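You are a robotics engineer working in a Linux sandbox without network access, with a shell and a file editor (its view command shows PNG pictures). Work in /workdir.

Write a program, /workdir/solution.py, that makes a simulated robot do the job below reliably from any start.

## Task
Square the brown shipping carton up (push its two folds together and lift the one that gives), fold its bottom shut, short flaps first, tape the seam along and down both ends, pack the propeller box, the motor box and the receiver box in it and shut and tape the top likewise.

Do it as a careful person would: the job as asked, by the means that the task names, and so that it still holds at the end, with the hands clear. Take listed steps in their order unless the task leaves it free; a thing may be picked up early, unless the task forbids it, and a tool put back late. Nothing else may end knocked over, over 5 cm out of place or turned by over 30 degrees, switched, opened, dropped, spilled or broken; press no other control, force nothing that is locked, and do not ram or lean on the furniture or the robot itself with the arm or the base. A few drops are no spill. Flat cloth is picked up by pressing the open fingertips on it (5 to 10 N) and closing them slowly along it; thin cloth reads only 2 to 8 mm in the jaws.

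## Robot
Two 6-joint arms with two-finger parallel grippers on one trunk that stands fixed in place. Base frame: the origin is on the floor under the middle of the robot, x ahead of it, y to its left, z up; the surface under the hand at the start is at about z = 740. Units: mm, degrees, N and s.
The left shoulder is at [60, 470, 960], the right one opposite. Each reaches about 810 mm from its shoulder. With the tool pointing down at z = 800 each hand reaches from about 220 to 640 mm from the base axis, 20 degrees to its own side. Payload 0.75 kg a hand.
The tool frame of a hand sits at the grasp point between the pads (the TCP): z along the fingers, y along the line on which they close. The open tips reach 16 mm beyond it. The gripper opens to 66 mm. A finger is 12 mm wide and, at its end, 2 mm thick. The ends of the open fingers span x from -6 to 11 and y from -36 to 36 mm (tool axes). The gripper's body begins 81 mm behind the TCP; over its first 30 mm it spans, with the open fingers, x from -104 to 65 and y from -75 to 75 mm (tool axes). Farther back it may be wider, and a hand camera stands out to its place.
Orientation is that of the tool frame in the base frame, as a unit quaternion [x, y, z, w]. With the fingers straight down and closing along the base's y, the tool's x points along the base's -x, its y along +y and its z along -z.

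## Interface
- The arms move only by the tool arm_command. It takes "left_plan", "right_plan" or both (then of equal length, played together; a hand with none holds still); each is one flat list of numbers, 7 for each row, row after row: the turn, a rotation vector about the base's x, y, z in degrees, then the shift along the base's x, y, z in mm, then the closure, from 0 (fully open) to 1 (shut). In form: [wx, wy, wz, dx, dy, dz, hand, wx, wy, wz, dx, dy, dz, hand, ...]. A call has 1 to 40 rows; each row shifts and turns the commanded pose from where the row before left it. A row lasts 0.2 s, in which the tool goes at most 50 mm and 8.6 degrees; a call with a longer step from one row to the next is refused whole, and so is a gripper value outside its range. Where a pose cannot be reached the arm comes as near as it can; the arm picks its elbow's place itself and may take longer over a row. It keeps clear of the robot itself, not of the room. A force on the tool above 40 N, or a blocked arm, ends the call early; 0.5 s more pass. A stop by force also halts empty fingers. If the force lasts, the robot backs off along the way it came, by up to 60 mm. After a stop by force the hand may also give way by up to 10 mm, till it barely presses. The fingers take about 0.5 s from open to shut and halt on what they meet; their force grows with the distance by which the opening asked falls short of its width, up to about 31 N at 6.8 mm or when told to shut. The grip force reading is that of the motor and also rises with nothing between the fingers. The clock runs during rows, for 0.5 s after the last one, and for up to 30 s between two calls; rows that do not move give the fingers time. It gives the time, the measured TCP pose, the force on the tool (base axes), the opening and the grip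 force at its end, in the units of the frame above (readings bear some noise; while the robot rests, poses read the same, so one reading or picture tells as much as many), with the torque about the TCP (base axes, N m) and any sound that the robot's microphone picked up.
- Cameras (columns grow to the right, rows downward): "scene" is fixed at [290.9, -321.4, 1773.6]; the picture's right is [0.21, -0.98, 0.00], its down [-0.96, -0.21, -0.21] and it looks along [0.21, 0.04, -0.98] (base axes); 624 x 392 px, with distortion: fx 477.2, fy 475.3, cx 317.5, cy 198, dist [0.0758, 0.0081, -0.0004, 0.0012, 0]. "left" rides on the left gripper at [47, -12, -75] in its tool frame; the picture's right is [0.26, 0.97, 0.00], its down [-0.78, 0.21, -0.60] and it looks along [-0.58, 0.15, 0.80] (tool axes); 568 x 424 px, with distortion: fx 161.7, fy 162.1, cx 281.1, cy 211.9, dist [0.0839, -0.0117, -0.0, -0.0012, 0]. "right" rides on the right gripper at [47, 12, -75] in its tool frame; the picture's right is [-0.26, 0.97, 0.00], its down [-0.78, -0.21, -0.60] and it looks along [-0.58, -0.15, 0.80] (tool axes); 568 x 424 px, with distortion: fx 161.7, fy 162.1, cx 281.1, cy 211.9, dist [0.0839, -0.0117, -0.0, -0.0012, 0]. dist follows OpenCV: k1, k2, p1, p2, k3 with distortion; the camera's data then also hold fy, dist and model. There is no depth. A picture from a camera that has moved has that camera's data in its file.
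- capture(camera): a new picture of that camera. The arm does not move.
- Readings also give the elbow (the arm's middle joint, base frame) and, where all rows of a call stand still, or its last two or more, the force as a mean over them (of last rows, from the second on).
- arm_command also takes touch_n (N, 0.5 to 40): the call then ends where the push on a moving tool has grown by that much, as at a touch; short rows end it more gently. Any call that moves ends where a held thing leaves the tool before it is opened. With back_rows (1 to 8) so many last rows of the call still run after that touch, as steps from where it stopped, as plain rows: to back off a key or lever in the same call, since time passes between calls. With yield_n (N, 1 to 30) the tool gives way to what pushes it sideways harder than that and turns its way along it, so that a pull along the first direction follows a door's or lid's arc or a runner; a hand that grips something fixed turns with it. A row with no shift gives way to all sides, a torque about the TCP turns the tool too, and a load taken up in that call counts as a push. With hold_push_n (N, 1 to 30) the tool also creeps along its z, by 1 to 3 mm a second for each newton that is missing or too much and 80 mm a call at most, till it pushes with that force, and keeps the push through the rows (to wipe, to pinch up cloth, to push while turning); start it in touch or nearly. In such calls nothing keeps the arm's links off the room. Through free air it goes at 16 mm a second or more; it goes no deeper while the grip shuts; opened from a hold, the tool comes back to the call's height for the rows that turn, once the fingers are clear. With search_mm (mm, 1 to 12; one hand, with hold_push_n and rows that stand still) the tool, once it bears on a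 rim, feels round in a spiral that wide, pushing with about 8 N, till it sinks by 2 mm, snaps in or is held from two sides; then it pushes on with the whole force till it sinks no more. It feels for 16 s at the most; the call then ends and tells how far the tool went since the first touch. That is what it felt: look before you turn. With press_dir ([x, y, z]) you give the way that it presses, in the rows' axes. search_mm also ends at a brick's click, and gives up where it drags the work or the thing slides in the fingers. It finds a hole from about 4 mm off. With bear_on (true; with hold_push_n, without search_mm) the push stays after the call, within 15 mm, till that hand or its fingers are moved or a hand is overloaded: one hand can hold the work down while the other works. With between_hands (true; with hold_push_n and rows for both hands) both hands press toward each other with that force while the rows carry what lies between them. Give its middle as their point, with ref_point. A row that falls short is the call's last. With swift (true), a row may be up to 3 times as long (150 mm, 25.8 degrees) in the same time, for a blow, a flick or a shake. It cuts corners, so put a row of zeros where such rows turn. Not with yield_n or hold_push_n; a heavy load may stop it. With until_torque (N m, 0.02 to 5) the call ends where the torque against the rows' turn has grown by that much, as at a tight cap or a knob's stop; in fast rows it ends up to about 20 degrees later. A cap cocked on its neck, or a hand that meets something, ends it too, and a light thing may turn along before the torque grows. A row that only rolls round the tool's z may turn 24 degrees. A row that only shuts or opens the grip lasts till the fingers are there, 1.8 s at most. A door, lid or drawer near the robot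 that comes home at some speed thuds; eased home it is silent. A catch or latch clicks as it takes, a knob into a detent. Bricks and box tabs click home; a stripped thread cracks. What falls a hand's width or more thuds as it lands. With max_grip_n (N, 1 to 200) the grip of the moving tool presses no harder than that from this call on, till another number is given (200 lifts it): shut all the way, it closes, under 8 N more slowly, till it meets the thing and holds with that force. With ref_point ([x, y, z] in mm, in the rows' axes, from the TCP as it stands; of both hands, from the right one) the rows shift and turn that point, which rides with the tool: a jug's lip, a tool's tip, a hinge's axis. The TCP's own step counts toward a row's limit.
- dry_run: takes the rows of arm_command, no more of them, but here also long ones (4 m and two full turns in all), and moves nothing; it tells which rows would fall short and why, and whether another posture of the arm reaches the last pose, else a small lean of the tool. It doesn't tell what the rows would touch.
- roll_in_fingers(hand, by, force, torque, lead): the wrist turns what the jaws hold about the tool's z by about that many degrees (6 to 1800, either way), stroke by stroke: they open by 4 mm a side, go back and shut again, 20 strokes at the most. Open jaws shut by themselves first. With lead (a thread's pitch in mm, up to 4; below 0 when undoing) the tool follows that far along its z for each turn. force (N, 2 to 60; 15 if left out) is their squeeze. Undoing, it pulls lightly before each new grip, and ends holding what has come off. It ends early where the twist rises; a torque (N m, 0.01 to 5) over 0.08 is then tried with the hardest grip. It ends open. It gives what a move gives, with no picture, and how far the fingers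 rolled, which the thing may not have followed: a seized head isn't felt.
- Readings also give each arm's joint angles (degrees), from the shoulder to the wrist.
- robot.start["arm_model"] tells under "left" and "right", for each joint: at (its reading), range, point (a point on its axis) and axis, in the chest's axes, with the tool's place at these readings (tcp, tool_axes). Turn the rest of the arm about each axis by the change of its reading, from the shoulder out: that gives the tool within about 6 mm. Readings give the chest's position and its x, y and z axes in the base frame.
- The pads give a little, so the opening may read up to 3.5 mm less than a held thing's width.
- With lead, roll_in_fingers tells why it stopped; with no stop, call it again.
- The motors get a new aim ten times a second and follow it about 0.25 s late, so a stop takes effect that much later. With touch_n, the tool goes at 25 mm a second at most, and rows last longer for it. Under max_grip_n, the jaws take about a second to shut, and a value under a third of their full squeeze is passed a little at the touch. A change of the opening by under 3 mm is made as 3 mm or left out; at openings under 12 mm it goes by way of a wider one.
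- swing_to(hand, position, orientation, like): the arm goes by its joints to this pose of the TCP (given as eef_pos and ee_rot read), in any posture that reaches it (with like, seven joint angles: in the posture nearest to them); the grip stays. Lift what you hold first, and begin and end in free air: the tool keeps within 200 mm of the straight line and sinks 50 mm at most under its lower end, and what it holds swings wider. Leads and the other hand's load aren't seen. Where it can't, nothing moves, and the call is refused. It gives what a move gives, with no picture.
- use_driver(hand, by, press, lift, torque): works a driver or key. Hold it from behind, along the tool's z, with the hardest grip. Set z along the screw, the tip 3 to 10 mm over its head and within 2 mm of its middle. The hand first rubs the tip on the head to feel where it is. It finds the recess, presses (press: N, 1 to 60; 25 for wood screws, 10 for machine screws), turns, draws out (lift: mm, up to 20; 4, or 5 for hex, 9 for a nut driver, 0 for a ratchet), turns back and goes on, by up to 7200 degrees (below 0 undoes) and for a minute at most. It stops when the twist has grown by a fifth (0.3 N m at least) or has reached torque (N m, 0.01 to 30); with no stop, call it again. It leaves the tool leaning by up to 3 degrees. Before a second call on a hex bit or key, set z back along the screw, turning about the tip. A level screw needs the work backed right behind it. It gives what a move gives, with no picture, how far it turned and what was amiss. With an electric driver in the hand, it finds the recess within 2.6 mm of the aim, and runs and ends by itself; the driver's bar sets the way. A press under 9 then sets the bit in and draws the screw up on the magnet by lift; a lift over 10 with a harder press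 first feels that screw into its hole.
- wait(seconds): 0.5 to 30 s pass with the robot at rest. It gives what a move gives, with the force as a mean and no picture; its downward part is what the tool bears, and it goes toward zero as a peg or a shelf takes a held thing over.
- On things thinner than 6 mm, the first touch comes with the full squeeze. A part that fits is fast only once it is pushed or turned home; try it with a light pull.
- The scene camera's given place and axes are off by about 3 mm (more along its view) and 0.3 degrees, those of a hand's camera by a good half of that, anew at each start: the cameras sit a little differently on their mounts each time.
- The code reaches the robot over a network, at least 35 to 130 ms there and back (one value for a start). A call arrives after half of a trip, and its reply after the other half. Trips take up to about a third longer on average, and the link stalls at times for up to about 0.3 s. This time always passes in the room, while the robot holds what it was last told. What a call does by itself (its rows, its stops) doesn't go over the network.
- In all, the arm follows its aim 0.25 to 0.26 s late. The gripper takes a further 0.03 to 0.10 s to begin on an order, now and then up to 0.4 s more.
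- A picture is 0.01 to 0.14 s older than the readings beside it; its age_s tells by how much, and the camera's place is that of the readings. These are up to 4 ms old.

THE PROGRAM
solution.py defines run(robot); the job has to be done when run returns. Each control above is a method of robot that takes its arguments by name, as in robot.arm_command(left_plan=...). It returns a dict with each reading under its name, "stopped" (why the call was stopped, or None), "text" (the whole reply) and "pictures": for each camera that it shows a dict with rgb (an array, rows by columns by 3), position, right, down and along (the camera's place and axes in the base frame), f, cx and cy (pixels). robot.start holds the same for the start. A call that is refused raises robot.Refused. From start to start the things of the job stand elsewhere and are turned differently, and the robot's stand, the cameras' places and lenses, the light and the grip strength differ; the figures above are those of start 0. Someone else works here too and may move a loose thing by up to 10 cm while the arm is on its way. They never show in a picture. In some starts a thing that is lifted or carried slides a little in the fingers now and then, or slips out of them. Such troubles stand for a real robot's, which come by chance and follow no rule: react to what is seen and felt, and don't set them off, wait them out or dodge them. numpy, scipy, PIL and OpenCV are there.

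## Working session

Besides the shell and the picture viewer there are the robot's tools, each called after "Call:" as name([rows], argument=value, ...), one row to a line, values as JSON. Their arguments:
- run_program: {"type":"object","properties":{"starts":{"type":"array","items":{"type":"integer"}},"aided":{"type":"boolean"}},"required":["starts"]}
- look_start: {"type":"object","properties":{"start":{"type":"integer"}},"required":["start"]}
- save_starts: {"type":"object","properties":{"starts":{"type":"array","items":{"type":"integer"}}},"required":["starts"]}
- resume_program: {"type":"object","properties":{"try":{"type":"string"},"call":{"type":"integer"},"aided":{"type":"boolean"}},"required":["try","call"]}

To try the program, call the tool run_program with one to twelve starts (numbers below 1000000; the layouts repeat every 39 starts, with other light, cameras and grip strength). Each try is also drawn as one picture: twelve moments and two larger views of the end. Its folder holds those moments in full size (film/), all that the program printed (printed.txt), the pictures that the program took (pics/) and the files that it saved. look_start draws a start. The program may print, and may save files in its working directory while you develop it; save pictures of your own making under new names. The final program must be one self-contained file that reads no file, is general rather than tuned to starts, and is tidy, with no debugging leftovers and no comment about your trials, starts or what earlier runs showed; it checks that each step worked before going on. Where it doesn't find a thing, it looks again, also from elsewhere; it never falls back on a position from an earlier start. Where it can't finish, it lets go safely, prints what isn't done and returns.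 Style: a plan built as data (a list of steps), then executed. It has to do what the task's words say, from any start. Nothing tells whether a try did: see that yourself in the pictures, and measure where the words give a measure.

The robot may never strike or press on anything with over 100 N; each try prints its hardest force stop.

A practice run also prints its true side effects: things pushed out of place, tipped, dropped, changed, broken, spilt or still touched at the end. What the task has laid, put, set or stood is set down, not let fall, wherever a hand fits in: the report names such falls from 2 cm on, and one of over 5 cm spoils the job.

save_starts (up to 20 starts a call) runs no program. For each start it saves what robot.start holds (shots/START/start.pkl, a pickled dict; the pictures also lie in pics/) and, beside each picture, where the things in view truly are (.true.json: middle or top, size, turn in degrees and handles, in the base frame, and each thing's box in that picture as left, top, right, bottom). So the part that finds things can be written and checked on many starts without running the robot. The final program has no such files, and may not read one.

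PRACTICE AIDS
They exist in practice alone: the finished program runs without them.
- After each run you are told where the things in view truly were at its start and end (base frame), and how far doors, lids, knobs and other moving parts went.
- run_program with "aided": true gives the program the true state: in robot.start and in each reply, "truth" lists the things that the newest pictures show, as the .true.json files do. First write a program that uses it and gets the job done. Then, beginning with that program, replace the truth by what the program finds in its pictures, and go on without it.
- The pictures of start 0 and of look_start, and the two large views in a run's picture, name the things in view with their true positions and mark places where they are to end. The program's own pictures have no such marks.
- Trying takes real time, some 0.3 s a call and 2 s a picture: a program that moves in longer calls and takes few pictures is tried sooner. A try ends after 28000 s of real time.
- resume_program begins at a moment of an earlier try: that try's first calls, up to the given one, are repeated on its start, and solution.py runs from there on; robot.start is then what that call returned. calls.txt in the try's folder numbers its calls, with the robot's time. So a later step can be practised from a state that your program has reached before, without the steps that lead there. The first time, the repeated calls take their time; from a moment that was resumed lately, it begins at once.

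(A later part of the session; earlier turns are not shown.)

```bash
cd /workdir; sed -n 676,1260p dev/job.py
```

```text
    def drag(self, ways, solids):
        """Press the right hand's fingertips on a thing, and lead it along the roomiest of these ways."""
        body, (way, _) = self.body, roomiest(ways, solids)
        p, R, grip = way[0]
        self.travel(right=(p + 60 * Z, R, grip))
        body.go(right=(p + 10 * Z,), speed=18, within=4)
        body.move(right=[(p,), (p, None, None, -10 * Z)], speed=5)
        rise, push = (body["right"].p[2] - p[2]) * Z, 4 * unit(way[-1][0] - p) - 10 * Z
        body.move(right=[(p + rise, R, None, push) for p, R, _ in way], speed=14)
        body.move(right=[body.shift("right", 0, None, NO_PUSH), body.shift("right", 60 * Z)], speed=20)

    def place_blank(self):
        """Drag the flat carton to where both hands reach it."""
        self.carton = None
        goal = self.station("flat") - min(self.cramped(), 18) * X
        for _ in range(4):
            if apart(self.see_blank(), goal) < 14:
                return
            places = np.linspace(self.flat, goal, 5)
            ways = [[pressing(at(place, TABLE + 12) + turn(Z * place[2]) @ [100, 25, 0], place[2] + swing, lean) for place in places]
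                    for lean in (10, 0, 20, 30) for swing in (90, 110, 130, 70, 50)]
            self.drag(ways, self.obstacles())
            self.flat = goal
            self.withdraw("right")
        raise Trouble("the flat carton does not follow the fingers")

    def opening_grips(self, x, y, yaw, rise, lift, angle, back_bend, front_bend, pull):
        axes = carton_axes(yaw, rise)
        u, n, h = axes.T
        k, s = cs(angle)
        across = SHORT * (k * u + s * h)
        origin = at(A([x + self.ahead / 2, y, 0]) - across / 2, TABLE + lift + (HINGE_LONG + FLAP) * cs(rise)[1])
        hinge = origin - HINGE_LONG * n
        front = flap_grip(hinge + FRONT_AT * u + 2 * h, axes, -1, front_bend, FRONT_FAN, PINCH)
        back = flap_grip(hinge + (BACK_AT - SHORT) * u + across + 5 * h, axes, 1, back_bend, BACK_FAN, PINCH)
        force = pull * (k * h - s * u)
        return (*front, None, -force), (*back, None, force)

    def catch_flap(self):
        """Hold the flat carton down, and get a finger under the flap of the wall that lies uppermost."""
        body = self.body
        origin, axes = at(self.flat, TABLE), carton_axes(self.flat[2])
        u, n, _ = axes.T
        spot, hold, _ = reaching("left", origin + 125 * u + 15 * n + 12 * Z)
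        hinge = origin + BACK_AT * u - HINGE_LONG * n + 11 * Z
        steepness = np.interp(self.flat[0], (404, 425), (69, 62))  # the greater, the nearer the robot's stand is
        R = flap_grip(hinge, axes, 1, steepness, BACK_FAN, 0)[1]
        near_tip = TIP * R[:, 2] + SPAN / 2 * R[:, 1]
        start = at(hinge - (FLAP + 7) * n - near_tip, TABLE + lowest(R))
        body.go(left=(spot + 90 * Z, hold, 0), right=(start + 110 * Z, R, 0), by_joints=True, within=9)
        body.go(left=(spot + 10 * Z,), right=(start + 10 * Z,), within=4)
        body.move(left=[(spot,), (spot, None, None, -15 * Z)], right=[(start,), (start, None, None, -3 * Z)], speed=6)
        start[2] = body["right"].p[2]
        body.move(left=(None, None, None, -15 * Z - 2 * n),
                  right=[(start + 2 * Z, None, None, NO_PUSH), (start + 8 * n + 3.5 * Z,),
                         (start + 10 * n + 5 * Z, None, None, 3 * n)], speed=4)
        for bend, depth in ((10, 6), (25, 8), (40, 10), (55, 12), (66, 14)):
            k, s = cs(bend)
            edge = hinge + FLAP * (s * Z - k * n)
            push = 2.5 * (k * n - s * Z) + min(4, bend / 7) * (k * Z + s * n)
            body.move(left=(None, None, None, -15 * Z - (push @ n) * n),
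                      right=(edge + depth * R[:, 2] - near_tip, None, None, push), speed=9)
        p, R = flap_grip(hinge, axes, 1, 62, BACK_FAN, PINCH)
        body.move(right=(p, R, 1), speed=9, hold=2)
        self.robot.tr()  #D
        if body["right"].width < 1.5:
            raise Trouble("the flap slipped off the finger")

    def pull_open(self):
        """Raise the carton by that flap, take the opposite one, draw the walls apart and stand it on end."""
        body = self.body
        back_off = level(SHOULDER["left"] - body["left"].p)
        body.move(left=[body.shift("left", 0, None, NO_PUSH), body.shift("left", 30 * Z + 30 * back_off),
                        body.shift("left", 150 * Z + 130 * back_off)], right=body.shift("right", 0, None, NO_PUSH))
        (p, R, *_), back = self.opening_grips(345, -85, -88, 45, 2, 2, 42, 0, 0)
        body.go(left=(p - 150 * R[:, 2], R, 0.45), by_joints=True, within=9)
        body.go(right=back, speed=20)
        body.go(left=(p - 55 * R[:, 2], R, 0.45))
        body.go(left=(p,), speed=12)
        body.move(left=(None, None, 1), hold=3)
        if min(body[hand].width for hand in HANDS) < 1.5:
            raise Trouble("the hands do not hold both flaps")
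        stages = [self.opening_grips(*stage) for stage in (
            (338, -82, -92, 50, 10, 10, 35, 0, 1), (335, -80, -97, 55, 16, 20, 30, 0, 2), (335, -80, -105, 64, 20, 33, 27, 3, 3),
            (335, -80, -112, 72, 20, 45, 25, 5, 3), (340, -75, -121, 82, 20, 58, 22, 8, 3), (350, -70, -131, 90, 18, 75, 20, 10, 3),
            (360, -65, -142, 90, 18, 92, 20, 12, 3), (365, -60, -148, 90, 18, 104, 20, 12, 3), (370, -55, -140, 90, 16, 88, 20, 6, 1),
            (375, -50, -131, 90, 12, 74, 20, 2, 0), (375, -50, -131, 90, 1, 74, 20, 2, 0))]
        for part in (stages[:8], stages[8:]):
            body.move(left=[front for front, _ in part], right=[back for _, back in part], speed=12)
            self.robot.tr()  #D
        self.carton = A([375 + self.ahead / 2, -50, -131, 66, 0, 0, -23, 0])
        body.move(left=(None, None, 0.5), right=(None, None, 0.5), hold=3)
        body.move(**{hand: body.shift(hand, -45 * body[hand].R[:, 2]) for hand in HANDS}, speed=15)
        body.go(**AWAY, by_joints=True, within=99)

    def stands(self):
        guess = A([375, -50, -131, 60, 0, 0, -23, 0.0]) if self.carton is None else self.carton
        self.withdraw(*HANDS)
        view = self.eyes.look()
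        fit = find_carton(view, guess, CARTON_DOUBT, False, self.arms(view))
        print('   stands', fit.values, round(fit.share, 2))  #D
        self.carton = fit.values if fit.share > 0.55 else None
        return self.carton is not None

    def fold_grips(self, middle, diagonal, angle, depth, width, push):
        k, s = cs(angle)
        across = A([LONG + SHORT * k, SHORT * s])
        e, bisector = heading(diagonal), heading(diagonal - bearing(across) + angle / 2)
        grips = {}
        for hand, side in SIDE.items():
            R = leaning(side * bisector, 65, np.cross(side * bisector, Z))
            tips = at(middle, TABLE + FLAP + HINGE_LONG) - side * (e * norm(across) / 2 - depth * bisector)
            grips[hand] = tips - TIP * R[:, 2], R, 1 - width / SPAN, side * push * e
        return grips

    def push_folds(self):
        """Push the two folds together, past square, till the carton springs back to square."""
        body, end, goal = self.body, self.station("short flaps") + 36 * Z, 137
        for _ in range(4):
            x, y, yaw, rest = self.carton[:4]
            if rest > 89.5:
                break
            k, s = cs(rest)
            start = A([x, y, yaw + bearing([LONG + SHORT * k, SHORT * s])])
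            width = 24 + (rest - 63) * 0.6
            if self.resting("left"):
                self.approach(**self.fold_grips(start, start[2], rest, -45, width, 0), within=5)
            body.go(**self.fold_grips(start, start[2], rest, -8, width, 0), speed=15, within=3)
            stages = []
            for share in np.linspace(0, 1, 6):
                angle = rest + share * (goal - rest)
                k, s = cs(angle)
                force = min(550, 16 * (angle - rest)) * math.hypot(LONG + SHORT * k, SHORT * s) / (LONG * SHORT * s)
                k, s = cs(angle / 2)
                reach, place = width / 2 / cs(rest / 2)[1] + share, start + share * (end - start)
                stages.append(self.fold_grips(place, place[2], angle, reach * k - 8, 2 * reach * s, force))
            body.move(**together(stages), speed=8)
            self.robot.tr()  #D
            body.move(**self.fold_grips(end, end[2], 88, -10, 48, 0), speed=10)
            body.go(**self.fold_grips(end, end[2], 88, -45, 48, 0), speed=20, within=99)
            self.carton[:4] = *end[:2], end[2] - 35, 88
            seen = self.glimpse(0.55)
            self.carton = self.see_carton() if seen is None else seen
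            print('   pushed', self.carton)  #D
            goal = min(goal + 91.5 - self.carton[3], 141)
        self.withdraw(*HANDS)

    def square_up(self):
        """A carton that is even a little askew would shear when its short flaps are pushed in."""
        station = self.station("short flaps")
        if self.carton[3] < (89 if max(self.carton[[5, 7]]) < 30 else 82):
            if apart(self.carton, station) > 125 or abs(self.carton[2] - station[2]) > 20:
                self.slide("short flaps")
            self.push_folds()

    def square(self):
        return 86 < self.see_carton()[3] < 98

    # ------------------------------------------------------------ flaps

    def fold_short(self):
        """Bend both short flaps in so far that they spring back to about level."""
        body, yaw, middle = self.body, self.carton[2], self.rim_middle() - HINGE_LONG * Z
        ways = {}
        for hand, side in SIDE.items():
            inward = side * heading(yaw)
            hinge = middle - inward * LONG / 2 + HINGE_SHORT * Z + 3 * heading(yaw + 90)
            ways[hand] = []
            for bend, reach, lean in ((-12, 69, 25), (0, 69, 25), (15, 69, 25), (30, 69, 25), (45, 68, 25), (65, 65, 25), (85, 61, 25),
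                                      (105, 57, 23), (130, 55, 15), (160, 55, 2)):
                k, s = cs(bend)
                normal = s * Z - k * inward
                R = leaning(inward, lean, heading(yaw - 90))
                tip = hinge + reach * (k * Z + s * inward) + (BOARD + 1 + 5.5 * abs(R[:, 0] @ normal)) * normal
                push = np.clip(bend / 35, 0, 1) * 240 / reach * (-normal - 0.6 * max(k, 0) * Z)
                ways[hand].append((tip - R @ [3.5, 0, TIP], R, 0, push))
        self.approach(**{hand: (way[0][0] + 37 * Z, way[0][1], way[0][2]) for hand, way in ways.items()})
        body.go(**{hand: way[0] for hand, way in ways.items()}, speed=20)
        for i in range(1, 6):
            body.move(**{hand: way[i] for hand, way in ways.items()}, speed=7)
            ahead = [side * heading(yaw) @ (body[hand].p - ways[hand][i][0]) for hand, side in SIDE.items()]
            if i in (3, 4) and not self.upright and max(self.carton[[5, 7]]) < 15 and shear_seen(
                    [self.eyes.look(hand) for hand in HANDS], self.carton, 15 * i - 32):
                body.move(**{hand: way[0] for hand, way in ways.items()}, speed=7)
                raise Trouble("the carton shears")
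            if i == 3 and max(self.carton[[5, 7]]) < 15 and max(ahead) > 6 + 99 * self.robot.fake:
                raise Trouble("a hand does not bear on its flap")
        body.move(**{hand: way[6:] for hand, way in ways.items()}, speed=9, hold=20)
        self.robot.tr()  #D
        for hand, side in SIDE.items():  # a flap springs back the farther, the more its hand fell short
            self.carton[6 + side] = np.clip(94 - 0.6 * body.lag(hand), 0, 90)
        body.move(**{hand: [(*way[8][:3], way[8][3] / 2), (*way[7][:3], NO_PUSH), way[6][:3], (way[6][0] + 75 * Z,)]
                     for hand, way in ways.items()}, speed=14)

    def short_flaps_down(self):
        return self.square() and min(self.carton[[5, 7]]) > 72

    def slide(self, station):
        """Take the open carton along the table by a long flap: by the back one in the right hand, where that can be reached."""
        body, goal, height = self.body, self.station(station), self.rim_middle()[2]
        if max(self.carton[[4, 6]]) > 20 or (norm(self.carton[:2] - goal[:2]) < 12 and abs(self.carton[2] - goal[2]) < 3.5):
            return
        places = np.linspace(self.carton[:3], goal, 5)

        def grips(outward, along, fan, roll):
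            """From over the flap at the start to over it at the goal."""
            for (x, y, yaw), reach in zip(places[[0, 0, 1, 2, 3, 4, 4]], (112, 72, 72, 72, 72, 72, 112)):
                hinge = A([x, y, height]) + outward * (SHORT + BOARD) / 2 * heading(yaw + self.carton[3]) + along * heading(yaw)
                p, R = flap_grip(hinge, carton_axes(yaw, 90), outward, -self.carton[5 + outward], fan, reach)
                yield p, R @ turn(roll * Z)

        def worth(choice):
            return min(25, *(ease(choice[0], *pose) for pose in grips(*choice[1:]))) - abs(choice[3]) / 20 - abs(choice[2]) / 20

        choice = max(product(["right"], [1], [0], range(0, 50, 5), [0]), key=worth)
        if worth(choice) < 0:
            choice = max(product(HANDS, (1, -1), (0, -60, 60), range(-45, 46, 15), (0, 180)), key=worth)
        print('    slide', choice, worth(choice))  #D
        hand, way = choice[0], list(grips(*choice[1:]))
        self.approach(**{hand: (*way[0], 0)})
        body.go(**{hand: way[1]}, speed=15)
        body.move(**{hand: (None, None, 1)}, hold=3)
        if body[hand].width < 1.5:
            raise Trouble("the fingers missed the flap")
        body.move(**{hand: way[2:-1]}, speed=16)
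        body.move(**{hand: (None, None, 0.3)}, hold=2)
        body.move(**{hand: way[-1]}, speed=20)
        self.carton[:3] = goal
        if apart(self.see_carton(), goal) > 25:
            raise Trouble("the carton did not follow the hand")

    def fold_long(self):
        """Fold the long flaps down; the left hand stays on them."""
        body, rim_middle, (yaw, _, front, _, back, _) = self.body, self.rim_middle(), self.carton[2:]
        self.top, across, self.stroked = rim_middle + BOARD * Z, heading(yaw + 90), False

        def on_flap(inward, bend, reach):
            k, s = cs(bend)
            normal = s * Z - k * inward
            return rim_middle + 42 * heading(yaw) - inward * SHORT / 2 + reach * (k * Z + s * inward) + BOARD * normal, normal

        def left(bend, reach, force):
            spot, normal = on_flap(across, bend, reach)
            R = leaning(across, 42 + max(bend, 0) / 9, heading(yaw + 180))
            return spot + 16 * heading(yaw) + 6.5 * abs(R[:, 0] @ normal) * normal - R @ [3.5, 0, TIP], R, 0, -force * normal

        def right(bend, reach, force):
            spot, normal = on_flap(-across, bend, reach)
            R = leaning(-across, 42 - bend / 4, -across)
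            return spot - R @ [3.5, 35, TIP], R, 0, -force * normal

        brace, start = left(0, -14, 0), right(back - 14, 66, 0)
        self.approach(left=(brace[0] - 40 * across, *brace[1:3]), right=(start[0] + 25 * unit(across + Z * (back > 0)), *start[1:3]))
        body.go(left=(brace[0] - 6 * across,), right=start, speed=20)
< truncated lines 256-272 >
...[:3], hook[3] - force * cs(bend)[0] * across) for bend, _, force in part], speed=9)
            self.robot.tr()  #D
            if body.lag("left") > 22 + 99 * self.robot.fake:
                raise Trouble("the long flaps jam")
        body.move(left=(None, None, None, -13 * Z), right=(None, None, None, NO_PUSH))
        body.move(right=body.shift("right", 80 * Z + 40 * across), speed=20)
        self.carton[4:] = 90
        self.top[:2] = self.see_carton((8, 8, 3, 2, 0, 0, 0, 0))[:2]

    # ------------------------------------------------------------ taping

    def grasp_handle(self, pose, within):
        self.body.go(right=pose, speed=12, within=within)
        self.body.move(right=(None, None, 1), hold=4)
        if not 17 < self.body["right"].width < 30:
            raise Trouble("the fingers missed the gun's handle")
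        self.handled = True

    def fetch_handle(self, p, R):
        """Come down on the gun's handle from above and grip it, provided that the gun has stayed where it was."""
        place = self.gun
        self.travel(right=(p + 80 * Z, R, 0), within=5)
        if apart(place, self.see_gun("right")) > 25:
            raise Trouble("the tape gun has been moved")
        self.travel(right=(p + 80 * Z, R, 0), within=3)
        self.grasp_handle((p, R), 4)

    def move_gun(self, goal):
        """Take the next step toward having the gun lie at the goal."""
        if abs(self.tilt) == 90:
            self.tip_gun()
        elif self.tilt and apart(self.gun, HOIST_AT) < 60:
            self.swing_gun()
        else:
            self.drag_gun(HOIST_AT if self.tilt else goal)

    def tip_gun(self):
        """Tip the gun from its edge over onto its plate."""
        body, toward = self.body, heading(self.gun[2] + self.tilt)
        p, R, grip = reaching("right", at(self.gun, TABLE + 92) + 30 * heading(self.gun[2]), width=0)
        self.travel(right=(p - 60 * toward + 80 * Z, R, grip))
        body.go(right=(p - 60 * toward,), speed=15, within=4)
        self.handled = True
        body.move(right=[(p + 15 * toward,), (p + 80 * Z, R, 0)], speed=7)

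    def drag_gun(self, goal):
        """Lead the gun along the table by its handle, a quarter turn at most. Where that is out of reach, draw it nearer by its roll."""
        body, place, face, solids = self.body, self.gun, cs(self.tilt)[0], self.obstacles()[:-len(GUN)]
        goal = A([*goal[:2], place[2] + np.clip(wrap(goal[2] - place[2]), -90, 90)])
        way, free = roomiest([[handle_grip(step, face, -62, 0, 0, lean, jaws) for step in np.linspace(place, goal, 7)]
                              for lean in (0, 10, 20, 30, -15, -30) for jaws in (1, -1)], solids)
        print('    drag gun', place, goal, free)  #D
        if free < 0:
            spots = np.linspace(at(place, 0), at(HOIST_AT, 0), 5) + turn(Z * place[2]) @ (ROLL * [1, face, 0]) + (GUN_HEIGHT + FACE) * Z
            self.handled = True
            self.drag([[pressing(spot, yaw, lean) for spot in spots] for lean in range(0, 55, 10) for yaw in (0, -30, 30, -60, 60)], solids)
            return
        self.fetch_handle(*way[0])
        body.move(right=way[1:], speed=8)
        body.move(right=(None, None, 0), hold=3)
        body.move(right=body.shift("right", 80 * Z), speed=15)

    def swing_gun(self):
        """Let the overturned gun hang from the tail of its handle, and lay it down the right way up."""
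        way = [handle_grip(self.gun, -1, TAIL, *step) for step in HOIST]
        self.way_back = LAY_AT, [handle_grip(LAY_AT, 1, TAIL, *step) for step in LAY_DOWN]
        self.fetch_handle(*way[0])
        self.loads["right"], self.body["right"].weight = [HANGING], (NO_PUSH, 5 * Z)
        self.body.move(right=way[1:], speed=9)
        self.robot.tr()  #D
        self.return_gun()

    def take_gun(self):
        body, arm = self.body, self.body["right"]
        for _ in range(9):
            place, way = self.gun, easy_gun_way(self.gun)
            if way is None or self.tilt:
                self.move_gun(handy_gun_place(self.gun_home))
                self.see_gun(None)
                continue
            self.travel(right=(*way[0], 0), within=5)
            if apart(place, self.see_gun("right")) < 20 and easy_gun_way(self.gun):
                break
        else:
            raise Trouble("the right hand finds no grip on the tape gun")
        way = easy_gun_way(self.gun)
        home = self.gun_home if easy_gun_way(self.gun_home) else self.gun
        self.way_back = home, easy_gun_way(home)[::-1]
        self.travel(right=(*way[0], 0), within=2.5)
        self.grasp_handle(way[1], 2.5)
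        arm.weight, arm.point = (-GUN_TOOL.T @ GUN_GRIP, 6 * Z), GUN_TOOL.T @ (ROLLER - GUN_GRIP)
        self.loads["right"], self.slip = [placed(GUN, -GUN_TOOL.T @ GUN_GRIP, GUN_TOOL.T)], np.zeros(6)
        body.move(right=way[2:], speed=9)
        self.feel_gun()

    def feel_gun(self):
        """See how the gun sits in the fingers. Returns where its roller is."""
        arm, view = self.body["right"], self.eyes.look("right")

        def pose(slip):
            axes = arm.R @ (turn(slip[3:]) @ GUN_TOOL).T
            return arm.p - axes @ (GUN_GRIP + slip[:3]), axes

        slip, share = max((match_gun(view, pose, guess, A([8, 1.5, 6, 4, 10, 5.0]), (40, 25, 12, 6, 3, 2))
                           for guess in (self.slip, self.slip * [1, 1, 1, 0, 1, 0])), key=lambda fit: fit[1])
        if share > 0.15:
            self.slip = slip
        p, axes = pose(self.slip)
        self.robot.gun(p, axes, slip, share)  #D
        return p + axes @ ROLLER

    def roller_at(self, along, up, pitch, forward_push=0, upward_push=0):
        travel = heading(self.carton[2])
        roller = self.top + along * travel + up * Z + self.drift * np.cross(Z, travel)
        pose = gun_pose(roller, travel, pitch, GUN_GRIP + self.slip[:3], turn(self.slip[3:]) @ GUN_TOOL)
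        return *pose, None, forward_push * travel + upward_push * Z

    def roll(self, way):
        """Lead the roller along a way, keeping it on the seam. Returns how far above the top it ends."""
        for step in way:
            self.body.move(right=self.roller_at(*step), speed=8)
            roller = self.feel_gun() - self.top
            self.drift -= 0.6 * roller @ heading(self.carton[2] + 90)
        return roller[2]

    def tape(self):
        """Up the far end, along the seam and down the near end in one stroke, while the left hand holds the carton."""
        body, along, across, self.drift = self.body, heading(self.carton[2]), heading(self.carton[2] + 90), 0
        p, R, *_ = self.roller_at(-160, -43, 88)
        self.travel(right=(p + 130 * across + 40 * Z, R))
        body.go(right=(p,), speed=20, within=3)
        self.feel_gun()
        body.go(right=self.roller_at(-146, -43, 88), speed=8)
        self.roll(START_WALL)
        aside = -66 * across - 30 * along
        body.move(left=[body.shift("left", *step) for step in (
            (0, None, NO_PUSH), (18 * Z,), (18 * Z + aside,), (aside,), (aside, None, -14 * Z))], speed=14)
        if self.roll(SEAM + CORNER) > -3:
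            self.roll(WIDE_CORNER)
        self.roll(END_WALL)
        for step in CUT:
            self.roll([step])
            if body.heard[-1:] == ["snap"]:
                break
        self.stroked = True
        p, R, *_ = self.roller_at(160, 50, 50)
        body.move(right=[self.roller_at(160, -30, 55), (p, R), (p + 130 * across + 20 * Z,)], speed=14)
        body.move(left=[body.shift("left", 0, None, NO_PUSH), body.shift("left", 60 * Z + aside / 2)], speed=20)

    def return_gun(self):
        body, (place, way) = self.body, self.way_back
        self.travel(right=way[0])
        body.move(right=way[1:-1], speed=9)
        self.unload("right")
        self.gun, self.tilt = place, 0
        body.move(right=(None, None, 0.2), hold=3)
        body.move(right=way[-1], speed=15)
        self.see_gun("right")

    def tidy_up(self):
        for _ in range(8):
            if self.tidy():
                break
            self.move_gun(self.gun_home)

    def tidy(self):
        """Whether the gun lies as it was found. This leaves the hands clear."""
        off = self.see_gun(None) - self.gun_home
        return not self.tilt and norm(off[:2]) < 25 and abs(wrap(off[2])) < 16

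    def sealed(self):
        """Whether the long flaps stay shut under tape; without it they spring half open."""
        if min(self.see_carton()[[4, 6]]) > 78 and self.stroked and self.tape_shows():
            return True
        self.carton[[4, 6]] = self.carton[[4, 6]].clip(max=53)
        return False

    def tape_shows(self):
        """Whether the tape shows along the seam and down both ends."""
        top, along, across = self.rim_middle() + BOARD * Z, heading(self.carton[2]), heading(self.carton[2] + 90)
        shares = [taped(self.eyes.look(), top - 110 * along, along, across, 220)]
        for hand, side in SIDE.items():
            edge = top + side * (LONG / 2 + BOARD) * along
            seen = []
            for pose in wall_lookouts(hand, self.eyes.mounts[hand], edge - 25 * Z, side * along, self.obstacles())[:9:4]:
                if min(shares) > 0.7 and max(seen, default=0) <= 0.7:
                    self.travel(**{hand: (*pose, 0)}, within=99)
                    seen.append(taped(self.eyes.look(hand), edge - 14 * Z, -Z, across, 20))
            shares.append(max(seen, default=1))
            self.withdraw(hand)
        print('    sealed', shares, self.robot.truth.get('red tape gun'))  #D
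        return min(shares) > 0.7

    # ------------------------------------------------------------ turning over

    def turn_over(self):
        """Lift the carton between both hands, roll it over and set it down on its bottom."""
        body, place = self.body, self.carton[:3]
        station, end = self.station("turning"), self.station("packing")
        self.approach(**wall_grips(place, 856, 0, gap=40))
        body.go(**wall_grips(place, 856, 0, gap=6), speed=12)
        body.move(**together([wall_grips(place, 856, 0), wall_grips(place, 856, 0, 10)]), speed=3, hold=1)
        if body.lag(*HANDS) > 14 + 99 * self.robot.fake:
            raise Trouble("the carton is not between the hands")
        body.move(**together([wall_grips(place, 885, 0, 10), wall_grips(station, 930, 0, 10)]), speed=14)
        body.move(**together([wall_grips(station, 930, roll, 10) for roll in range(15, 181, 15)]), speed=16)
        self.robot.tr()  #D
        self.upright, self.carton = True, A([*end, 180 - self.carton[3], 0, 0, 0, 0])
        body.move(**together([wall_grips(end, 840, 180, 10), wall_grips(end, 813, 180, 10)]), speed=10)
        body.move(**together([wall_grips(end, 813, 180), wall_grips(end, 822, 180, gap=40)]), speed=10)

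    def turned(self):
        return self.square() and self.upright

    def spread_flaps(self):
        """Bend the long top flaps outward, to make way for the hand."""
        body, yaw, stages = self.body, self.carton[2], []
        for bend, reach, lean in ((-20, 68, 28), (-4, 68, 26), (13, 68, 24), (30, 66, 20), (45, 64, 16), (62, 62, 14)):
            k, s = cs(bend)
            stages.append({})
            for hand, side in SIDE.items():
                outward = -side * heading(yaw + 90)
                normal, R = s * Z - k * outward, leaning(-outward, lean, np.cross(outward, Z))
                tip = self.rim_middle() + BOARD * Z + SHORT / 2 * outward + reach * (k * Z + s * outward)
                push = -np.clip(bend / 30, 0, 1) * 330 / reach * normal
                stages[-1][hand] = tip + 6 * abs(R[:, 0] @ normal) * normal - R @ [3.5, 0, TIP], R, 0, push
        self.approach(**{hand: (p + 45 * Z, R, 0) for hand, (p, R, *_) in stages[0].items()})
        body.go(**stages[0], speed=15)
        body.move(**together(stages[1:]), speed=9, hold=3)
        body.move(**{hand: [(*stages[3][hand][:3], NO_PUSH), stages[1][hand], (stages[1][hand][0] + 45 * Z,)] for hand in HANDS}, speed=14)
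        self.carton[[4, 6]] = -31

    def flaps_spread(self):
        return max(self.see_carton()[[4, 6]]) < -18


# ---------------------------------------------------------------- the plan

# A stage is a list of steps and a check, each given as a method of Job with its arguments.
# A stage without a check is made of steps that raise Trouble where they fail.
Stage = namedtuple("Stage", "title steps check")
SEAL = [(Job.slide, "seam"), (Job.fold_long,), (Job.take_gun,), (Job.tape,), (Job.return_gun,)]
PACK = {name: Stage(f"pack the {name}", [(Job.slide, "packing"), (Job.pack, name)], (Job.packed, name)) for name in BOXES}
PLAN = [
    Stage("calibrate the arms", [(Job.calibrate,)], None),
    Stage("find the things", [(Job.survey,)], None),
    Stage("make room", [(Job.make_room,)], (Job.roomy,)),
    Stage("set the boxes aside", [(Job.clear_table,)], (Job.table_clear,)),
    Stage("open the flat carton", [(Job.place_blank,), (Job.catch_flap,), (Job.pull_open,)], (Job.stands,)),
    Stage("square the carton up", [(Job.square_up,)], (Job.square,)),
    Stage("fold the bottom's short flaps", [(Job.slide, "short flaps"), (Job.square_up,), (Job.fold_short,)], (Job.short_flaps_down,)),
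    Stage("shut and tape the bottom", SEAL, (Job.sealed,)),
    Stage("turn the carton over", [(Job.turn_over,)], (Job.turned,)),
    Stage("spread the top's long flaps", [(Job.spread_flaps,)], (Job.flaps_spread,)),
    PACK["propeller box"],
    PACK["motor box"],
    Stage("push the two boxes together", [(Job.close_up,)], None),
    PACK["receiver box"],
    Stage("fold the top's short flaps", [(Job.slide, "short flaps"), (Job.fold_short,)], (Job.short_flaps_down,)),
    Stage("shut and tape the top", SEAL, (Job.sealed,)),
    Stage("put the tape gun back and clear the hands", [(Job.tidy_up,)], (Job.tidy,)),
]
TRIES = 4


def perform(job, stage):
    """Do a stage till its check holds, TRIES times at most."""
    def call(method, *arguments):
        print('==', method.__name__, *arguments)  #D
        return method(job, *arguments)

    troubled = False
    for _ in range(TRIES):
        try:
            if troubled:
                job.recover()
                if stage.check and call(*stage.check):
                    return True
            troubled = False
            for step in stage.steps:
                call(*step)
            if not stage.check or call(*stage.check):
                return True
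            print(f"{stage.title}: it did not work")
        except (Trouble, job.robot.Refused) as trouble:
            print(f"{stage.title}: {trouble}")
            troubled = True
    return False


def run(robot):
    job = Job(robot)
    for index, stage in enumerate(PLAN):
        if not perform(job, stage):
            with suppress(Trouble, robot.Refused):
                job.recover()
            print("Not done:", "; ".join(left.title for left in PLAN[index:]))
            return
        print("Done:", stage.title)
```

```bash
cd /workdir; sed -n 294,392p dev/job.py; sed -n 928,952p dev/job.py
```

```text
    def fixtures(self):
        return FURNITURE if self.leaflet is None else np.concatenate([FURNITURE, leaflet(self.leaflet)])

    def obstacles(self, but=None):
        parts = [self.fixtures()]
        if self.flat is not None:
            parts.append(blank(self.flat) if self.carton is None else standing(self.carton, self.upright))
        parts += [lying(BOXES[name].size, place) for name, place in self.boxes.items() if name != but]
        if self.gun is not None and not self.loads["right"]:
            axes = turn(Z * self.gun[2]) @ turn(-20 * (self.tilt < 0) * Y) @ turn(X * self.tilt)
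            parts.append(placed(GUN, at(self.gun, GUN_HEIGHT + 20 * abs(axes[2, 1])), axes))
        return np.concatenate(parts)

    def travel(self, within=9, **goals):
        """Take the hands to far poses, one after the other, round whatever is in the way."""
        body = self.body
        for hand, (p, R, *rest) in goals.items():
            other = HANDS[hand == "left"]
            solids = np.concatenate([self.obstacles(), limb(other, body[other].q, self.loads[other])])
            way = route(hand, body[hand].aim, body[hand].solve(p, R, None), self.loads[hand], solids)
            body.go(**{hand: [(*forward(hand, q), *rest[:1]) for q in way]}, by_joints=True, within=within)

    def arms(self, view):
        """The solids of the arms that may stand in a camera's way."""
        return np.concatenate([whole_arm(hand, arm.q, self.loads[hand]) for hand, arm in self.body.arms.items()
                               if norm(arm.p - view.place) > 120])

    def glimpse(self, least):
        """The carton as the scene camera shows it past the arms; None if it doesn't fit or less than this share is in sight."""
        view = self.eyes.look()
        arms = self.arms(view)
        in_sight = (entry(arms, view.place, skin(standing(self.carton, self.upright), 40) - view.place) > 1).mean()
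        fit = match_carton(view, self.carton, CARTON_DOUBT, self.upright, arms)
        print('    glimpse', fit.values[:4] - self.carton[:4], round(fit.share, 2), round(in_sight, 2))  #D
        return fit.values if fit.share > 0.5 and in_sight > least else None

    def approach(self, within=9, **goals):
        """Take the hands to the carton, and make sure that it is still there when they arrive."""
        place = self.carton
        self.travel(within, **goals)
        seen = self.glimpse(0)
        if seen is None or apart(seen, place) > 14:
            self.withdraw(*goals)
            if apart(self.see_carton(), place) > 12:
                raise Trouble("the carton has been moved")
            self.travel(within, **goals)

    def withdraw(self, *hands):
        """Take hands out of the way and out of the scene camera's view."""
        self.travel(**{hand: self.rest[hand] for hand in hands if not self.resting(hand)}, within=99)

    def resting(self, hand):
        return norm(self.body[hand].p - self.rest[hand][0]) < 40

    def recover(self):
        """After trouble: ease off, get clear, set down whatever is still held, and fetch the gun if it has fallen."""
        body = self.body
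        for hand in HANDS:
            arm = body[hand]
            if arm.width < 12:
                self.unload(hand)
            if self.resting(hand):
                continue
            grip = None if self.loads[hand] else max(0, 1 - (arm.width + 22) / SPAN)
            ways = [(arm.p, arm.R, grip, NO_PUSH)], [(arm.p + 50 * Z - 25 * arm.R[:, 2],)], [(arm.p + 50 * Z,)]
            for way in ways:
                with suppress(Trouble):
                    body.move(**{hand: way}, speed=12, hold=2)
                    if way is not ways[0]:
                        break
        if self.loads["left"]:
            self.set_down()
        if self.loads["right"]:
            self.return_gun()
        self.withdraw(*HANDS)
        if self.handled:
            self.tidy_up()
            self.withdraw("right")

    def unload(self, hand):
        self.loads[hand], self.body[hand].weight, self.body[hand].point = [], (NO_PUSH, NO_PUSH), NO_PUSH

    # ------------------------------------------------------------ looking

    def views(self, first, hand, places):
        """Pictures to search in, each taken only if the ones before didn't do: from where a hand is, then from elsewhere."""
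        if first:
            yield self.eyes.look(first)
        self.withdraw(*(h for h in HANDS if not self.loads[h] and not self.body[h].push.any()))
        yield self.eyes.look()
        for place in places:
            try:
                self.travel(**{hand: lookout(*place)}, within=99)
            except Trouble:
                continue
            yield self.eyes.look(hand)

    def see_blank(self):
        for view in self.views(None, "right", CARTON_LOOKOUTS):
        brace, start = left(0, -14, 0), right(back - 14, 66, 0)
        self.approach(left=(brace[0] - 40 * across, *brace[1:3]), right=(start[0] + 25 * unit(across + Z * (back > 0)), *start[1:3]))
        body.go(left=(brace[0] - 6 * across,), right=start, speed=20)
        body.move(left=brace, right=right(back - 3, 66, 0), speed=5)
        steps = [(back + 15, 66, 2.5), (back + 30, 66, 4.5)] if back < 0 else []
        steps += [step for step in ((35, 63, 5.5), (55, 57, 6.5), (75, 53, 7.2), (90, 53, 7.5)) if step[0] > back - 5]
        for part in filter(None, (steps[:3], steps[3:])):
            body.move(left=[left(0, -14, force * cs(bend)[0]) for bend, _, force in part], right=[right(*step) for step in part], speed=9)
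            self.robot.tr()  #D
            if body.lag("right") > 16 + 99 * self.robot.fake:
                raise Trouble("the back flap jams")
        hook = right(90, 53, 10.5)
        steps = [(15, 70, 2.5), (30, 70, 5), (45, 72, 5.5), (58, 80, 5), (70, 89, 4.5), (81, 95, 4.5), (90, 97, 5)]
        reach = np.interp(front, *np.transpose(steps)[:2])
        clear = [left(0, 90, 0)] if front > 20 else []
        body.move(left=[(brace[0] - 22 * across,), *clear, left(front - 14, reach, 0)], right=hook, speed=14)
        steps = [(front, reach, 0)] + [step for step in steps if step[0] > front - 3]
        for part in filter(None, (steps[:3], steps[3:5], steps[5:])):
            body.move(left=[left(*step) for step in part],
                      right=[(*hook[:3], hook[3] - force * cs(bend)[0] * across) for bend, _, force in part], speed=9)
            self.robot.tr()  #D
            if body.lag("left") > 22 + 99 * self.robot.fake:
                raise Trouble("the long flaps jam")
        body.move(left=(None, None, None, -13 * Z), right=(None, None, None, NO_PUSH))
        body.move(right=body.shift("right", 80 * Z + 40 * across), speed=20)
```

```bash
cd /workdir; ls runs | tail -30; d=$(ls -d runs/121_start251); ls $d; cat $d/printed.txt; tail -40 $d/calls.txt | cut -c1-260
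```

```text
119_start230
119_start231
119_start232
119_start233
120_start217
120_start226
120_start233
120_start234
120_start235
120_start236
120_start237
120_start238
120_start239
120_start240
120_start241
120_start242
121_start243
121_start244
121_start245
121_start246
121_start247
121_start248
121_start249
121_start250
121_start251
121_start252
121_start253
121_start254
122_start251
123_start251
calls.txt
film
film.png
pics
printed.txt
solution.py
Done: calibrate the arms
Done: find the things
Done: make room
set the boxes aside: stopped in row 3 (left hand): the force on the tool passed its limit at 40 N (the readings are from after the stop); the commanded pose is now the measured one
set the boxes aside: stopped in row 4 (left hand): the force on the tool passed its limit at 40 N (the readings are from after the stop); the commanded pose is now the measured one
set the boxes aside: stopped in row 4 (left hand): the force on the tool passed its limit at 40 N (the readings are from after the stop); the commanded pose is now the measured one
set the boxes aside: stopped in row 4 (left hand): the force on the tool passed its limit at 41 N (the readings are from after the stop); the commanded pose is now the measured one
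Not done: set the boxes aside; open the flat carton; square the carton up; fold the bottom's short flaps; shut and tape the bottom; turn the carton over; spread the top's long flaps; pack the propeller box; pack the motor box; push the two boxes together; pack the receiver box; fold the top's short flaps; shut and tape the top; put the tape gun back and clear the hands
18 22.2 s capture
19 29.1 s arm_command
20 29.1 s capture
21 29.2 s capture
22 31.9 s arm_command
23 32.1 s capture
24 32.4 s capture
25 38.8 s arm_command
26 38.8 s capture
27 40.2 s arm_command
28 41.0 s arm_command
29 42.2 s arm_command
30 43.9 s arm_command
31 45.6 s arm_command
32 51.2 s arm_command
33 52.5 s arm_command
34 53.9 s arm_command
35 55.1 s arm_command
36 56.2 s arm_command
37 57.4 s arm_command
38 59.7 s arm_command
39 60.5 s arm_command
40 61.7 s arm_command
41 63.1 s arm_command
42 64.4 s arm_command
43 65.6 s arm_command
44 67.9 s arm_command
45 68.7 s arm_command
46 70.1 s arm_command
47 71.5 s arm_command
48 72.6 s arm_command
49 75.0 s arm_command
50 75.9 s arm_command
51 77.0 s arm_command
52 78.5 s arm_command
53 79.6 s arm_command
54 82.0 s arm_command
55 82.9 s arm_command
56 84.3 s arm_command
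57 85.7 s arm_command
```

```bash
cd /workdir; cat dev/sol_dev.py; cat /tmp/ed.py; cat /tmp/all.sh; cat dev/S; grep -n "def log" -A22 dev/rig.py | head -80
```

```text
import sys; sys.path.insert(0,'/workdir/dev')
from rig import *
def run(robot): play(robot)
def sub(f,a,b):
    t=open(f).read(); assert t.count(a)==1,(a,t.count(a)); open(f,'w').write(t.replace(a,b))
C='/workdir/dev/core.py'; J='/workdir/dev/job.py'; EY='/workdir/dev/eye.py'
echo ${S:-$(seq 0 38)} | tr " " "\n" | xargs -P2 -I{} sh -c "python3 /tmp/f.py {} $1 > /tmp/f{}.txt 2>&1"
for s in ${S:-$(seq 0 38)}; do awk -v s=$s '/^==/{st=$2} / hh /{ if($2<hh||!n){hh=$2;hs=st}; if($4<pl||!n){pl=$4;ps=st}; if($8<th||!n){th=$8;ts=st}; n++} /^[a-z].*: |Error/{e=$0; es=st} /^\[/{t=$2} END{print s, "hh",hh,hs,"plat",pl,ps,"leaf",th,ts,t,es,e}' /tmp/f$s.txt; done | cut -c1-170
#!/bin/bash
# summary of a batch: S 082
for d in /workdir/runs/$1*; do echo "== $(basename $d): $(grep -E '^(FAILED|ALL|CRASH)' $d/log.txt) $(grep -E '^\[[0-9]' $d/log.txt | tail -1 | cut -d']' -f1) $(grep -E '^    sealed' $d/log.txt | sed -E 's/np.float64//g; s/\].*//; s/[()]//g; s/(\.[0-9][0-9])[0-9]*/\1/g' | tr -d '\n' | sed 's/ *sealed//g') $(grep -E '^    inside' $d/log.txt | sed 's/    inside//' | tr '\n' ';')"; grep -E "^[a-z].*: |Error" $d/log.txt | cut -c1-130 | sed 's/^/     /'; done
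7:def log(self,reply,plans):
8-    out=f"[{self.robot.n} {reply['time_s']:.0f}s] {(reply['stopped'] or '')[:60]}{','.join(self.heard)}{[(k[:22],v) for k,v in reply.items() if 'reach' in k or 'short' in k] or ''}"
9-    for h in plans:
10-        a=self[h]; i=lambda v:' '.join('%.0f'%x for x in v)
11-        out+=f" {h[0].upper()} p[{i(a.p)}] e[{i(a.p-a.goal[0])}] r[{i(rotvec(a.R@a.goal[1].T))}] F[{i(a.force)}] w{a.width:.0f}"
12-    print(out.replace('-0 ','0 ').replace('-0]','0]'))
13-Body.log=log
14-class Count:
15-    def __init__(s,robot,n=0): s.r=robot; s.n=n; s.start=robot.start; s.Refused=robot.Refused; s.truth={}; s.note(s.start); s.fake=isinstance(robot,Fake)
16-    def note(s,r):
17-        for t in r.get('truth',[]) or []: s.truth[t['name'].replace('brown shipping carton','c').strip()]=t
18-    def __getattr__(s,k):
19-        if k.startswith('__'): raise AttributeError(k)
20-        def f(**kw):
21-            s.n+=1; r=getattr(s.r,k)(**kw); s.note(r)
22-            if k!='arm_command' and r.get('heard'): print('    HEARD',k,r['heard'])
23-            return r
24-        return f
25-    def __reduce__(s): return (int,(s.n,))
26-    def tr(s,*cams):
27-        if s.fake or not s.truth: return s.truth
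28-        s.truth={}
29-        for c in cams or ('scene',): s.capture(camera=c)
```

```bash
cd /workdir; cat dev/rig.py
```

```text
"""dev harness: logging, truth, resume, fake robot"""
import sys, os, pickle, traceback, time; sys.path.insert(0,'/workdir/dev')
import core
from core import *
import lib
np.set_printoptions(precision=1, suppress=True, linewidth=170)
def log(self,reply,plans):
    out=f"[{self.robot.n} {reply['time_s']:.0f}s] {(reply['stopped'] or '')[:60]}{','.join(self.heard)}{[(k[:22],v) for k,v in reply.items() if 'reach' in k or 'short' in k] or ''}"
    for h in plans:
        a=self[h]; i=lambda v:' '.join('%.0f'%x for x in v)
        out+=f" {h[0].upper()} p[{i(a.p)}] e[{i(a.p-a.goal[0])}] r[{i(rotvec(a.R@a.goal[1].T))}] F[{i(a.force)}] w{a.width:.0f}"
    print(out.replace('-0 ','0 ').replace('-0]','0]'))
Body.log=log
class Count:
    def __init__(s,robot,n=0): s.r=robot; s.n=n; s.start=robot.start; s.Refused=robot.Refused; s.truth={}; s.note(s.start); s.fake=isinstance(robot,Fake)
    def note(s,r):
        for t in r.get('truth',[]) or []: s.truth[t['name'].replace('brown shipping carton','c').strip()]=t
    def __getattr__(s,k):
        if k.startswith('__'): raise AttributeError(k)
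        def f(**kw):
            s.n+=1; r=getattr(s.r,k)(**kw); s.note(r)
            if k!='arm_command' and r.get('heard'): print('    HEARD',k,r['heard'])
            return r
        return f
    def __reduce__(s): return (int,(s.n,))
    def tr(s,*cams):
        if s.fake or not s.truth: return s.truth
        s.truth={}
        for c in cams or ('scene',): s.capture(camera=c)
        c=s.truth.get('c',{}); sh=lambda k:''.join(w[0] for w in k.split()).upper().replace('F','f',1) if k.startswith('front') else ''.join(w[0] for w in k.split()).upper()
        an={k[2:]:t['now'] for k,t in s.truth.items() if 'now' in t}
        print('    truth',*[c[k] for k in ('centre','yaw','tilt') if k in c],' '.join(f'{sh(k)}={v:.0f}' for k,v in sorted(an.items(),key=lambda kv:kv[0].split()[1:]+[kv[0]]) if abs(v)>1.5))
        g=s.truth.get('red tape gun'); job=getattr(Count,'job',None)
        if g and job and g['centre'][2]>790:
            import mo,job as J; a=job.body['right']; c,G=mo.guntruth(g,a.R@J.GUN_TOOL.T); ro=c+G@J.ROLLER; loc=''
            if hasattr(job,'top'): t=heading(job.carton[2]); loc=A([t,np.cross(Z,t),Z])@(ro-job.top)
            print('    roller',ro.round(),loc,'psi %.0f'%math.degrees(math.atan2(-G[2,0],G[2,1])),'cant %.0f'%math.degrees(G[2,2]),'tcp',(G.T@(a.p-c)).round(),'slip',rotvec(G.T@a.R@J.GUN_TOOL.T).round())
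        if job and job.upright and 'centre' in c:
            u=-heading(c['yaw']); v=np.cross(Z,u); mid=A(c['centre'])+86.75*v-3.4*u; u=turn(2.3*Z)@u; v=np.cross(Z,u)
            for k in ('propeller box','motor box','receiver box'):
                b=s.truth.get(k)
                if b and norm((b['centre']-mid)[:2])<90: print('    BOX',k[:4],'%.1f %.0f'%((b['centre']-mid)@u,(b['centre']-mid)@v),round(wrap(b['yaw']-c['yaw']-92.3,180)),b.get('tilt'))
        for k in s.truth:
            if not k.startswith('c') and k not in ('red tape gun','leaflet','motor box','propeller box','receiver box'): print('    ',s.truth[k])
        return s.truth
    def gun(s,p,axes,slip,share):
        import mo,job as J; job=Count.job; t=heading(job.carton[2]); B=A([t,np.cross(Z,t),Z]); top=getattr(job,'top',Z); out='      ro %s slip %s %.2f'%((B@(p+axes@J.ROLLER-top)).round(),slip.round(),share)
        g=s.truth.pop('red tape gun',None); c=s.truth.get('c')
        if g and c and not isinstance(s.r,Fake):
            cc,G=mo.guntruth(g,axes); t=heading(c['yaw']); B=A([t,np.cross(Z,t),Z]); top=at(A(c['centre'])+86.75*B[1]*(-1 if job.upright else 1),top[2]); B=B*(-1 if job.upright else 1); B[2]=Z
            out+=' true %s psi %.0f cant %.0f'%((B@(cc+G@J.ROLLER-top)).round(),math.degrees(math.atan2(-G[2,0],G[2,1])),math.degrees(G[2,2]))
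        print(out.replace('. ',' ').replace('.]',']'))
class Fake:
    Refused=KeyboardInterrupt
    def __init__(s,start):
        s.start=pickle.load(open(f'/workdir/shots/{start}/start.pkl','rb')); s.t=0
        import lay; s.start['truth']=list(lay.load(start).values())
        s.q={h:Arm(h,s.start).q for h in HANDS}; s.cmd={h:forward(h,s.q[h]-SAG) for h in HANDS}; s.w={h:66 for h in HANDS}; s.clear=None
        s.HP={h:{} for h in HANDS}
    def pts(s,h):
        w=int(s.w[h]/11+.5)*11
        if w not in s.HP[h]: s.HP[h][w]=lib.handpts(h,w)
        p,R=forward(h,s.q[h]); P=s.HP[h][w]; return p+P@R.T,P[:,2]<-12
    def leafgap(s,P):
        import eye; j=Count.job; L=getattr(s,'leaf',None)
        if L is None: return 999
        for h in HANDS:
            if j.loads[h]: P=np.vstack([P,eye.skin(eye.placed(j.loads[h][0],*forward(h,s.q[h])),20)])
        n=-unit(L[0,3]); u=unit(L[0,1]); w=(P-L[0,0])@u; d=(P-L[0,0])@n; d=d[(w>-5)&(w<435)&(P[:,2]<1015)]
        return d.min() if len(d) else 999
    def fat(s):
        names=[f.name for f in traceback.extract_stack()]; return s.boxw() if {'pick','park','pack','set_down'}&set(names) else 23. if {'take_gun','tape','return_gun'}&set(names) else 0
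    def boxw(s):
        import eye; f=sys._getframe()
        while 'name' not in f.f_locals or f.f_locals['name'] not in eye.BOXES: f=f.f_back
        return eye.BOXES[f.f_locals['name']].size[1]-2.
    def reply(s):
        r={'stopped':None,'text':'','time_s':s.t,'pictures':s.start['pictures']}
        for h in HANDS:
            p,R=forward(h,s.q[h]); j=s.q[h]*([-1,1,1,-1,1,-1] if h=='left' else 1)
            r.update({h+'_eef_pos':p,h+'_ee_rot':Rotation.from_matrix(R).as_quat(),h+'_width':max(s.w[h],3. if not s.fat() else s.fat()),h+'_wrist_force':[0,0,0],h+'_joint angles':np.insert(j,2,0)})
        return r
    def arm_command(s,**kw):
        pl={h:A(kw[h+'_plan']).reshape(-1,7) for h in HANDS if h+'_plan' in kw}; m=[999]*4; q6={h:999 for h in pl}
        for i in range(len(next(iter(pl.values())))):
            for h,P in pl.items():
                r=P[i]; assert norm(r[:3])<8.6 and norm(r[3:6])<50,r
                p,R=s.cmd[h]; s.cmd[h]=(p+r[3:6],turn(r[:3])@R); q=inverse(h,*s.cmd[h],s.q[h]); assert q is not None
                q=q+SAG; d=q-s.q[h]; s.q[h]=s.q[h]+np.sign(d)*np.maximum(abs(d)-FRICTION,0); s.w[h]=66*(1-r[6]); q6[h]=min(q6[h],abs(q[4]))
            (a,ua),(b,ub)=s.pts('left'),s.pts('right'); both=np.vstack([a[ua],b[ub]])
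            c=[lib.gap(a,b),np.maximum(both[:,0]-172,both[:,2]-835).min(),both[:,2].min()-740,s.leafgap(np.vstack([a,b]))]
            m=np.minimum(m,c); s.t+=.2
        s.t+=.6
        print('        hh %.0f plat %.0f tab %.0f thing %.0f'%tuple(m),*[f'{h[0]}{s.q[h].round().astype(int)} q6>{q6[h]:.0f}' for h in pl])
        return s.reply()
    def capture(s,camera): return s.reply()
    def wait(s,seconds): s.t+=seconds; return s.reply()
def play(robot,first=0,last=99,state=None,after=(),before=()):
    """stages first..last of the plan; extra steps are functions of the job"""
    import job as J
    if not isinstance(robot,Fake): sys.stdout=open('log.txt','w',buffering=1)
    if state:
        job=pickle.load(open('/workdir/runs/'+state,'rb')); rb=Count(robot,job.robot); job.robot=job.body.robot=job.eyes.robot=rb
    else: rb=Count(robot); job=J.Job(rb)
    Count.job=job
    try:
        for f in before: f(job)
        for i,st in list(enumerate(J.PLAN))[first:last+1]:
            print('####',i,st.title)
            if not J.perform(job,st):
                print('FAILED',st.title)
                with suppress(Trouble): job.recover()
                return job
            if not isinstance(robot,Fake): pickle.dump(job,open(f'{i}_{rb.n}.pkl','wb'))
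        for f in after: f(job)
        print('ALL DONE')
    except Exception: print('CRASH',traceback.format_exc()[-900:])
    return job
def draw(view,solids,error=np.zeros(6),found=None,sc=2):
    import eye
    im=cv2.resize(np.clip(view.rgb,0,255).astype(np.uint8)[:,:,::-1],None,fx=sc,fy=sc,interpolation=cv2.INTER_CUBIC)
    i,w,r=eye.rim(solids,4); P=np.einsum('ni,nij->nj',w,solids[i]); o=view.place+error[:3]
    ok=(eye.entry(solids,o,P-o)>0.995)&((P-o)@view.axes[:,2]>.4*norm(P-o,axis=1))
    for u in view.pixels(P[ok],error): cv2.circle(im,tuple(int(x) for x in (u+.5)*sc),0,(255,0,0),1)
    if found is not None:
        for u in found[1]: cv2.circle(im,tuple(int(x) for x in (u+.5)*sc),2,(0,0,255),-1)
    return im
def things(path):
    import json
    d=json.load(open(path)); d=d['things'] if isinstance(d,dict) else d
    return {t['name'].replace('brown shipping carton','c').strip():t for t in d}
```

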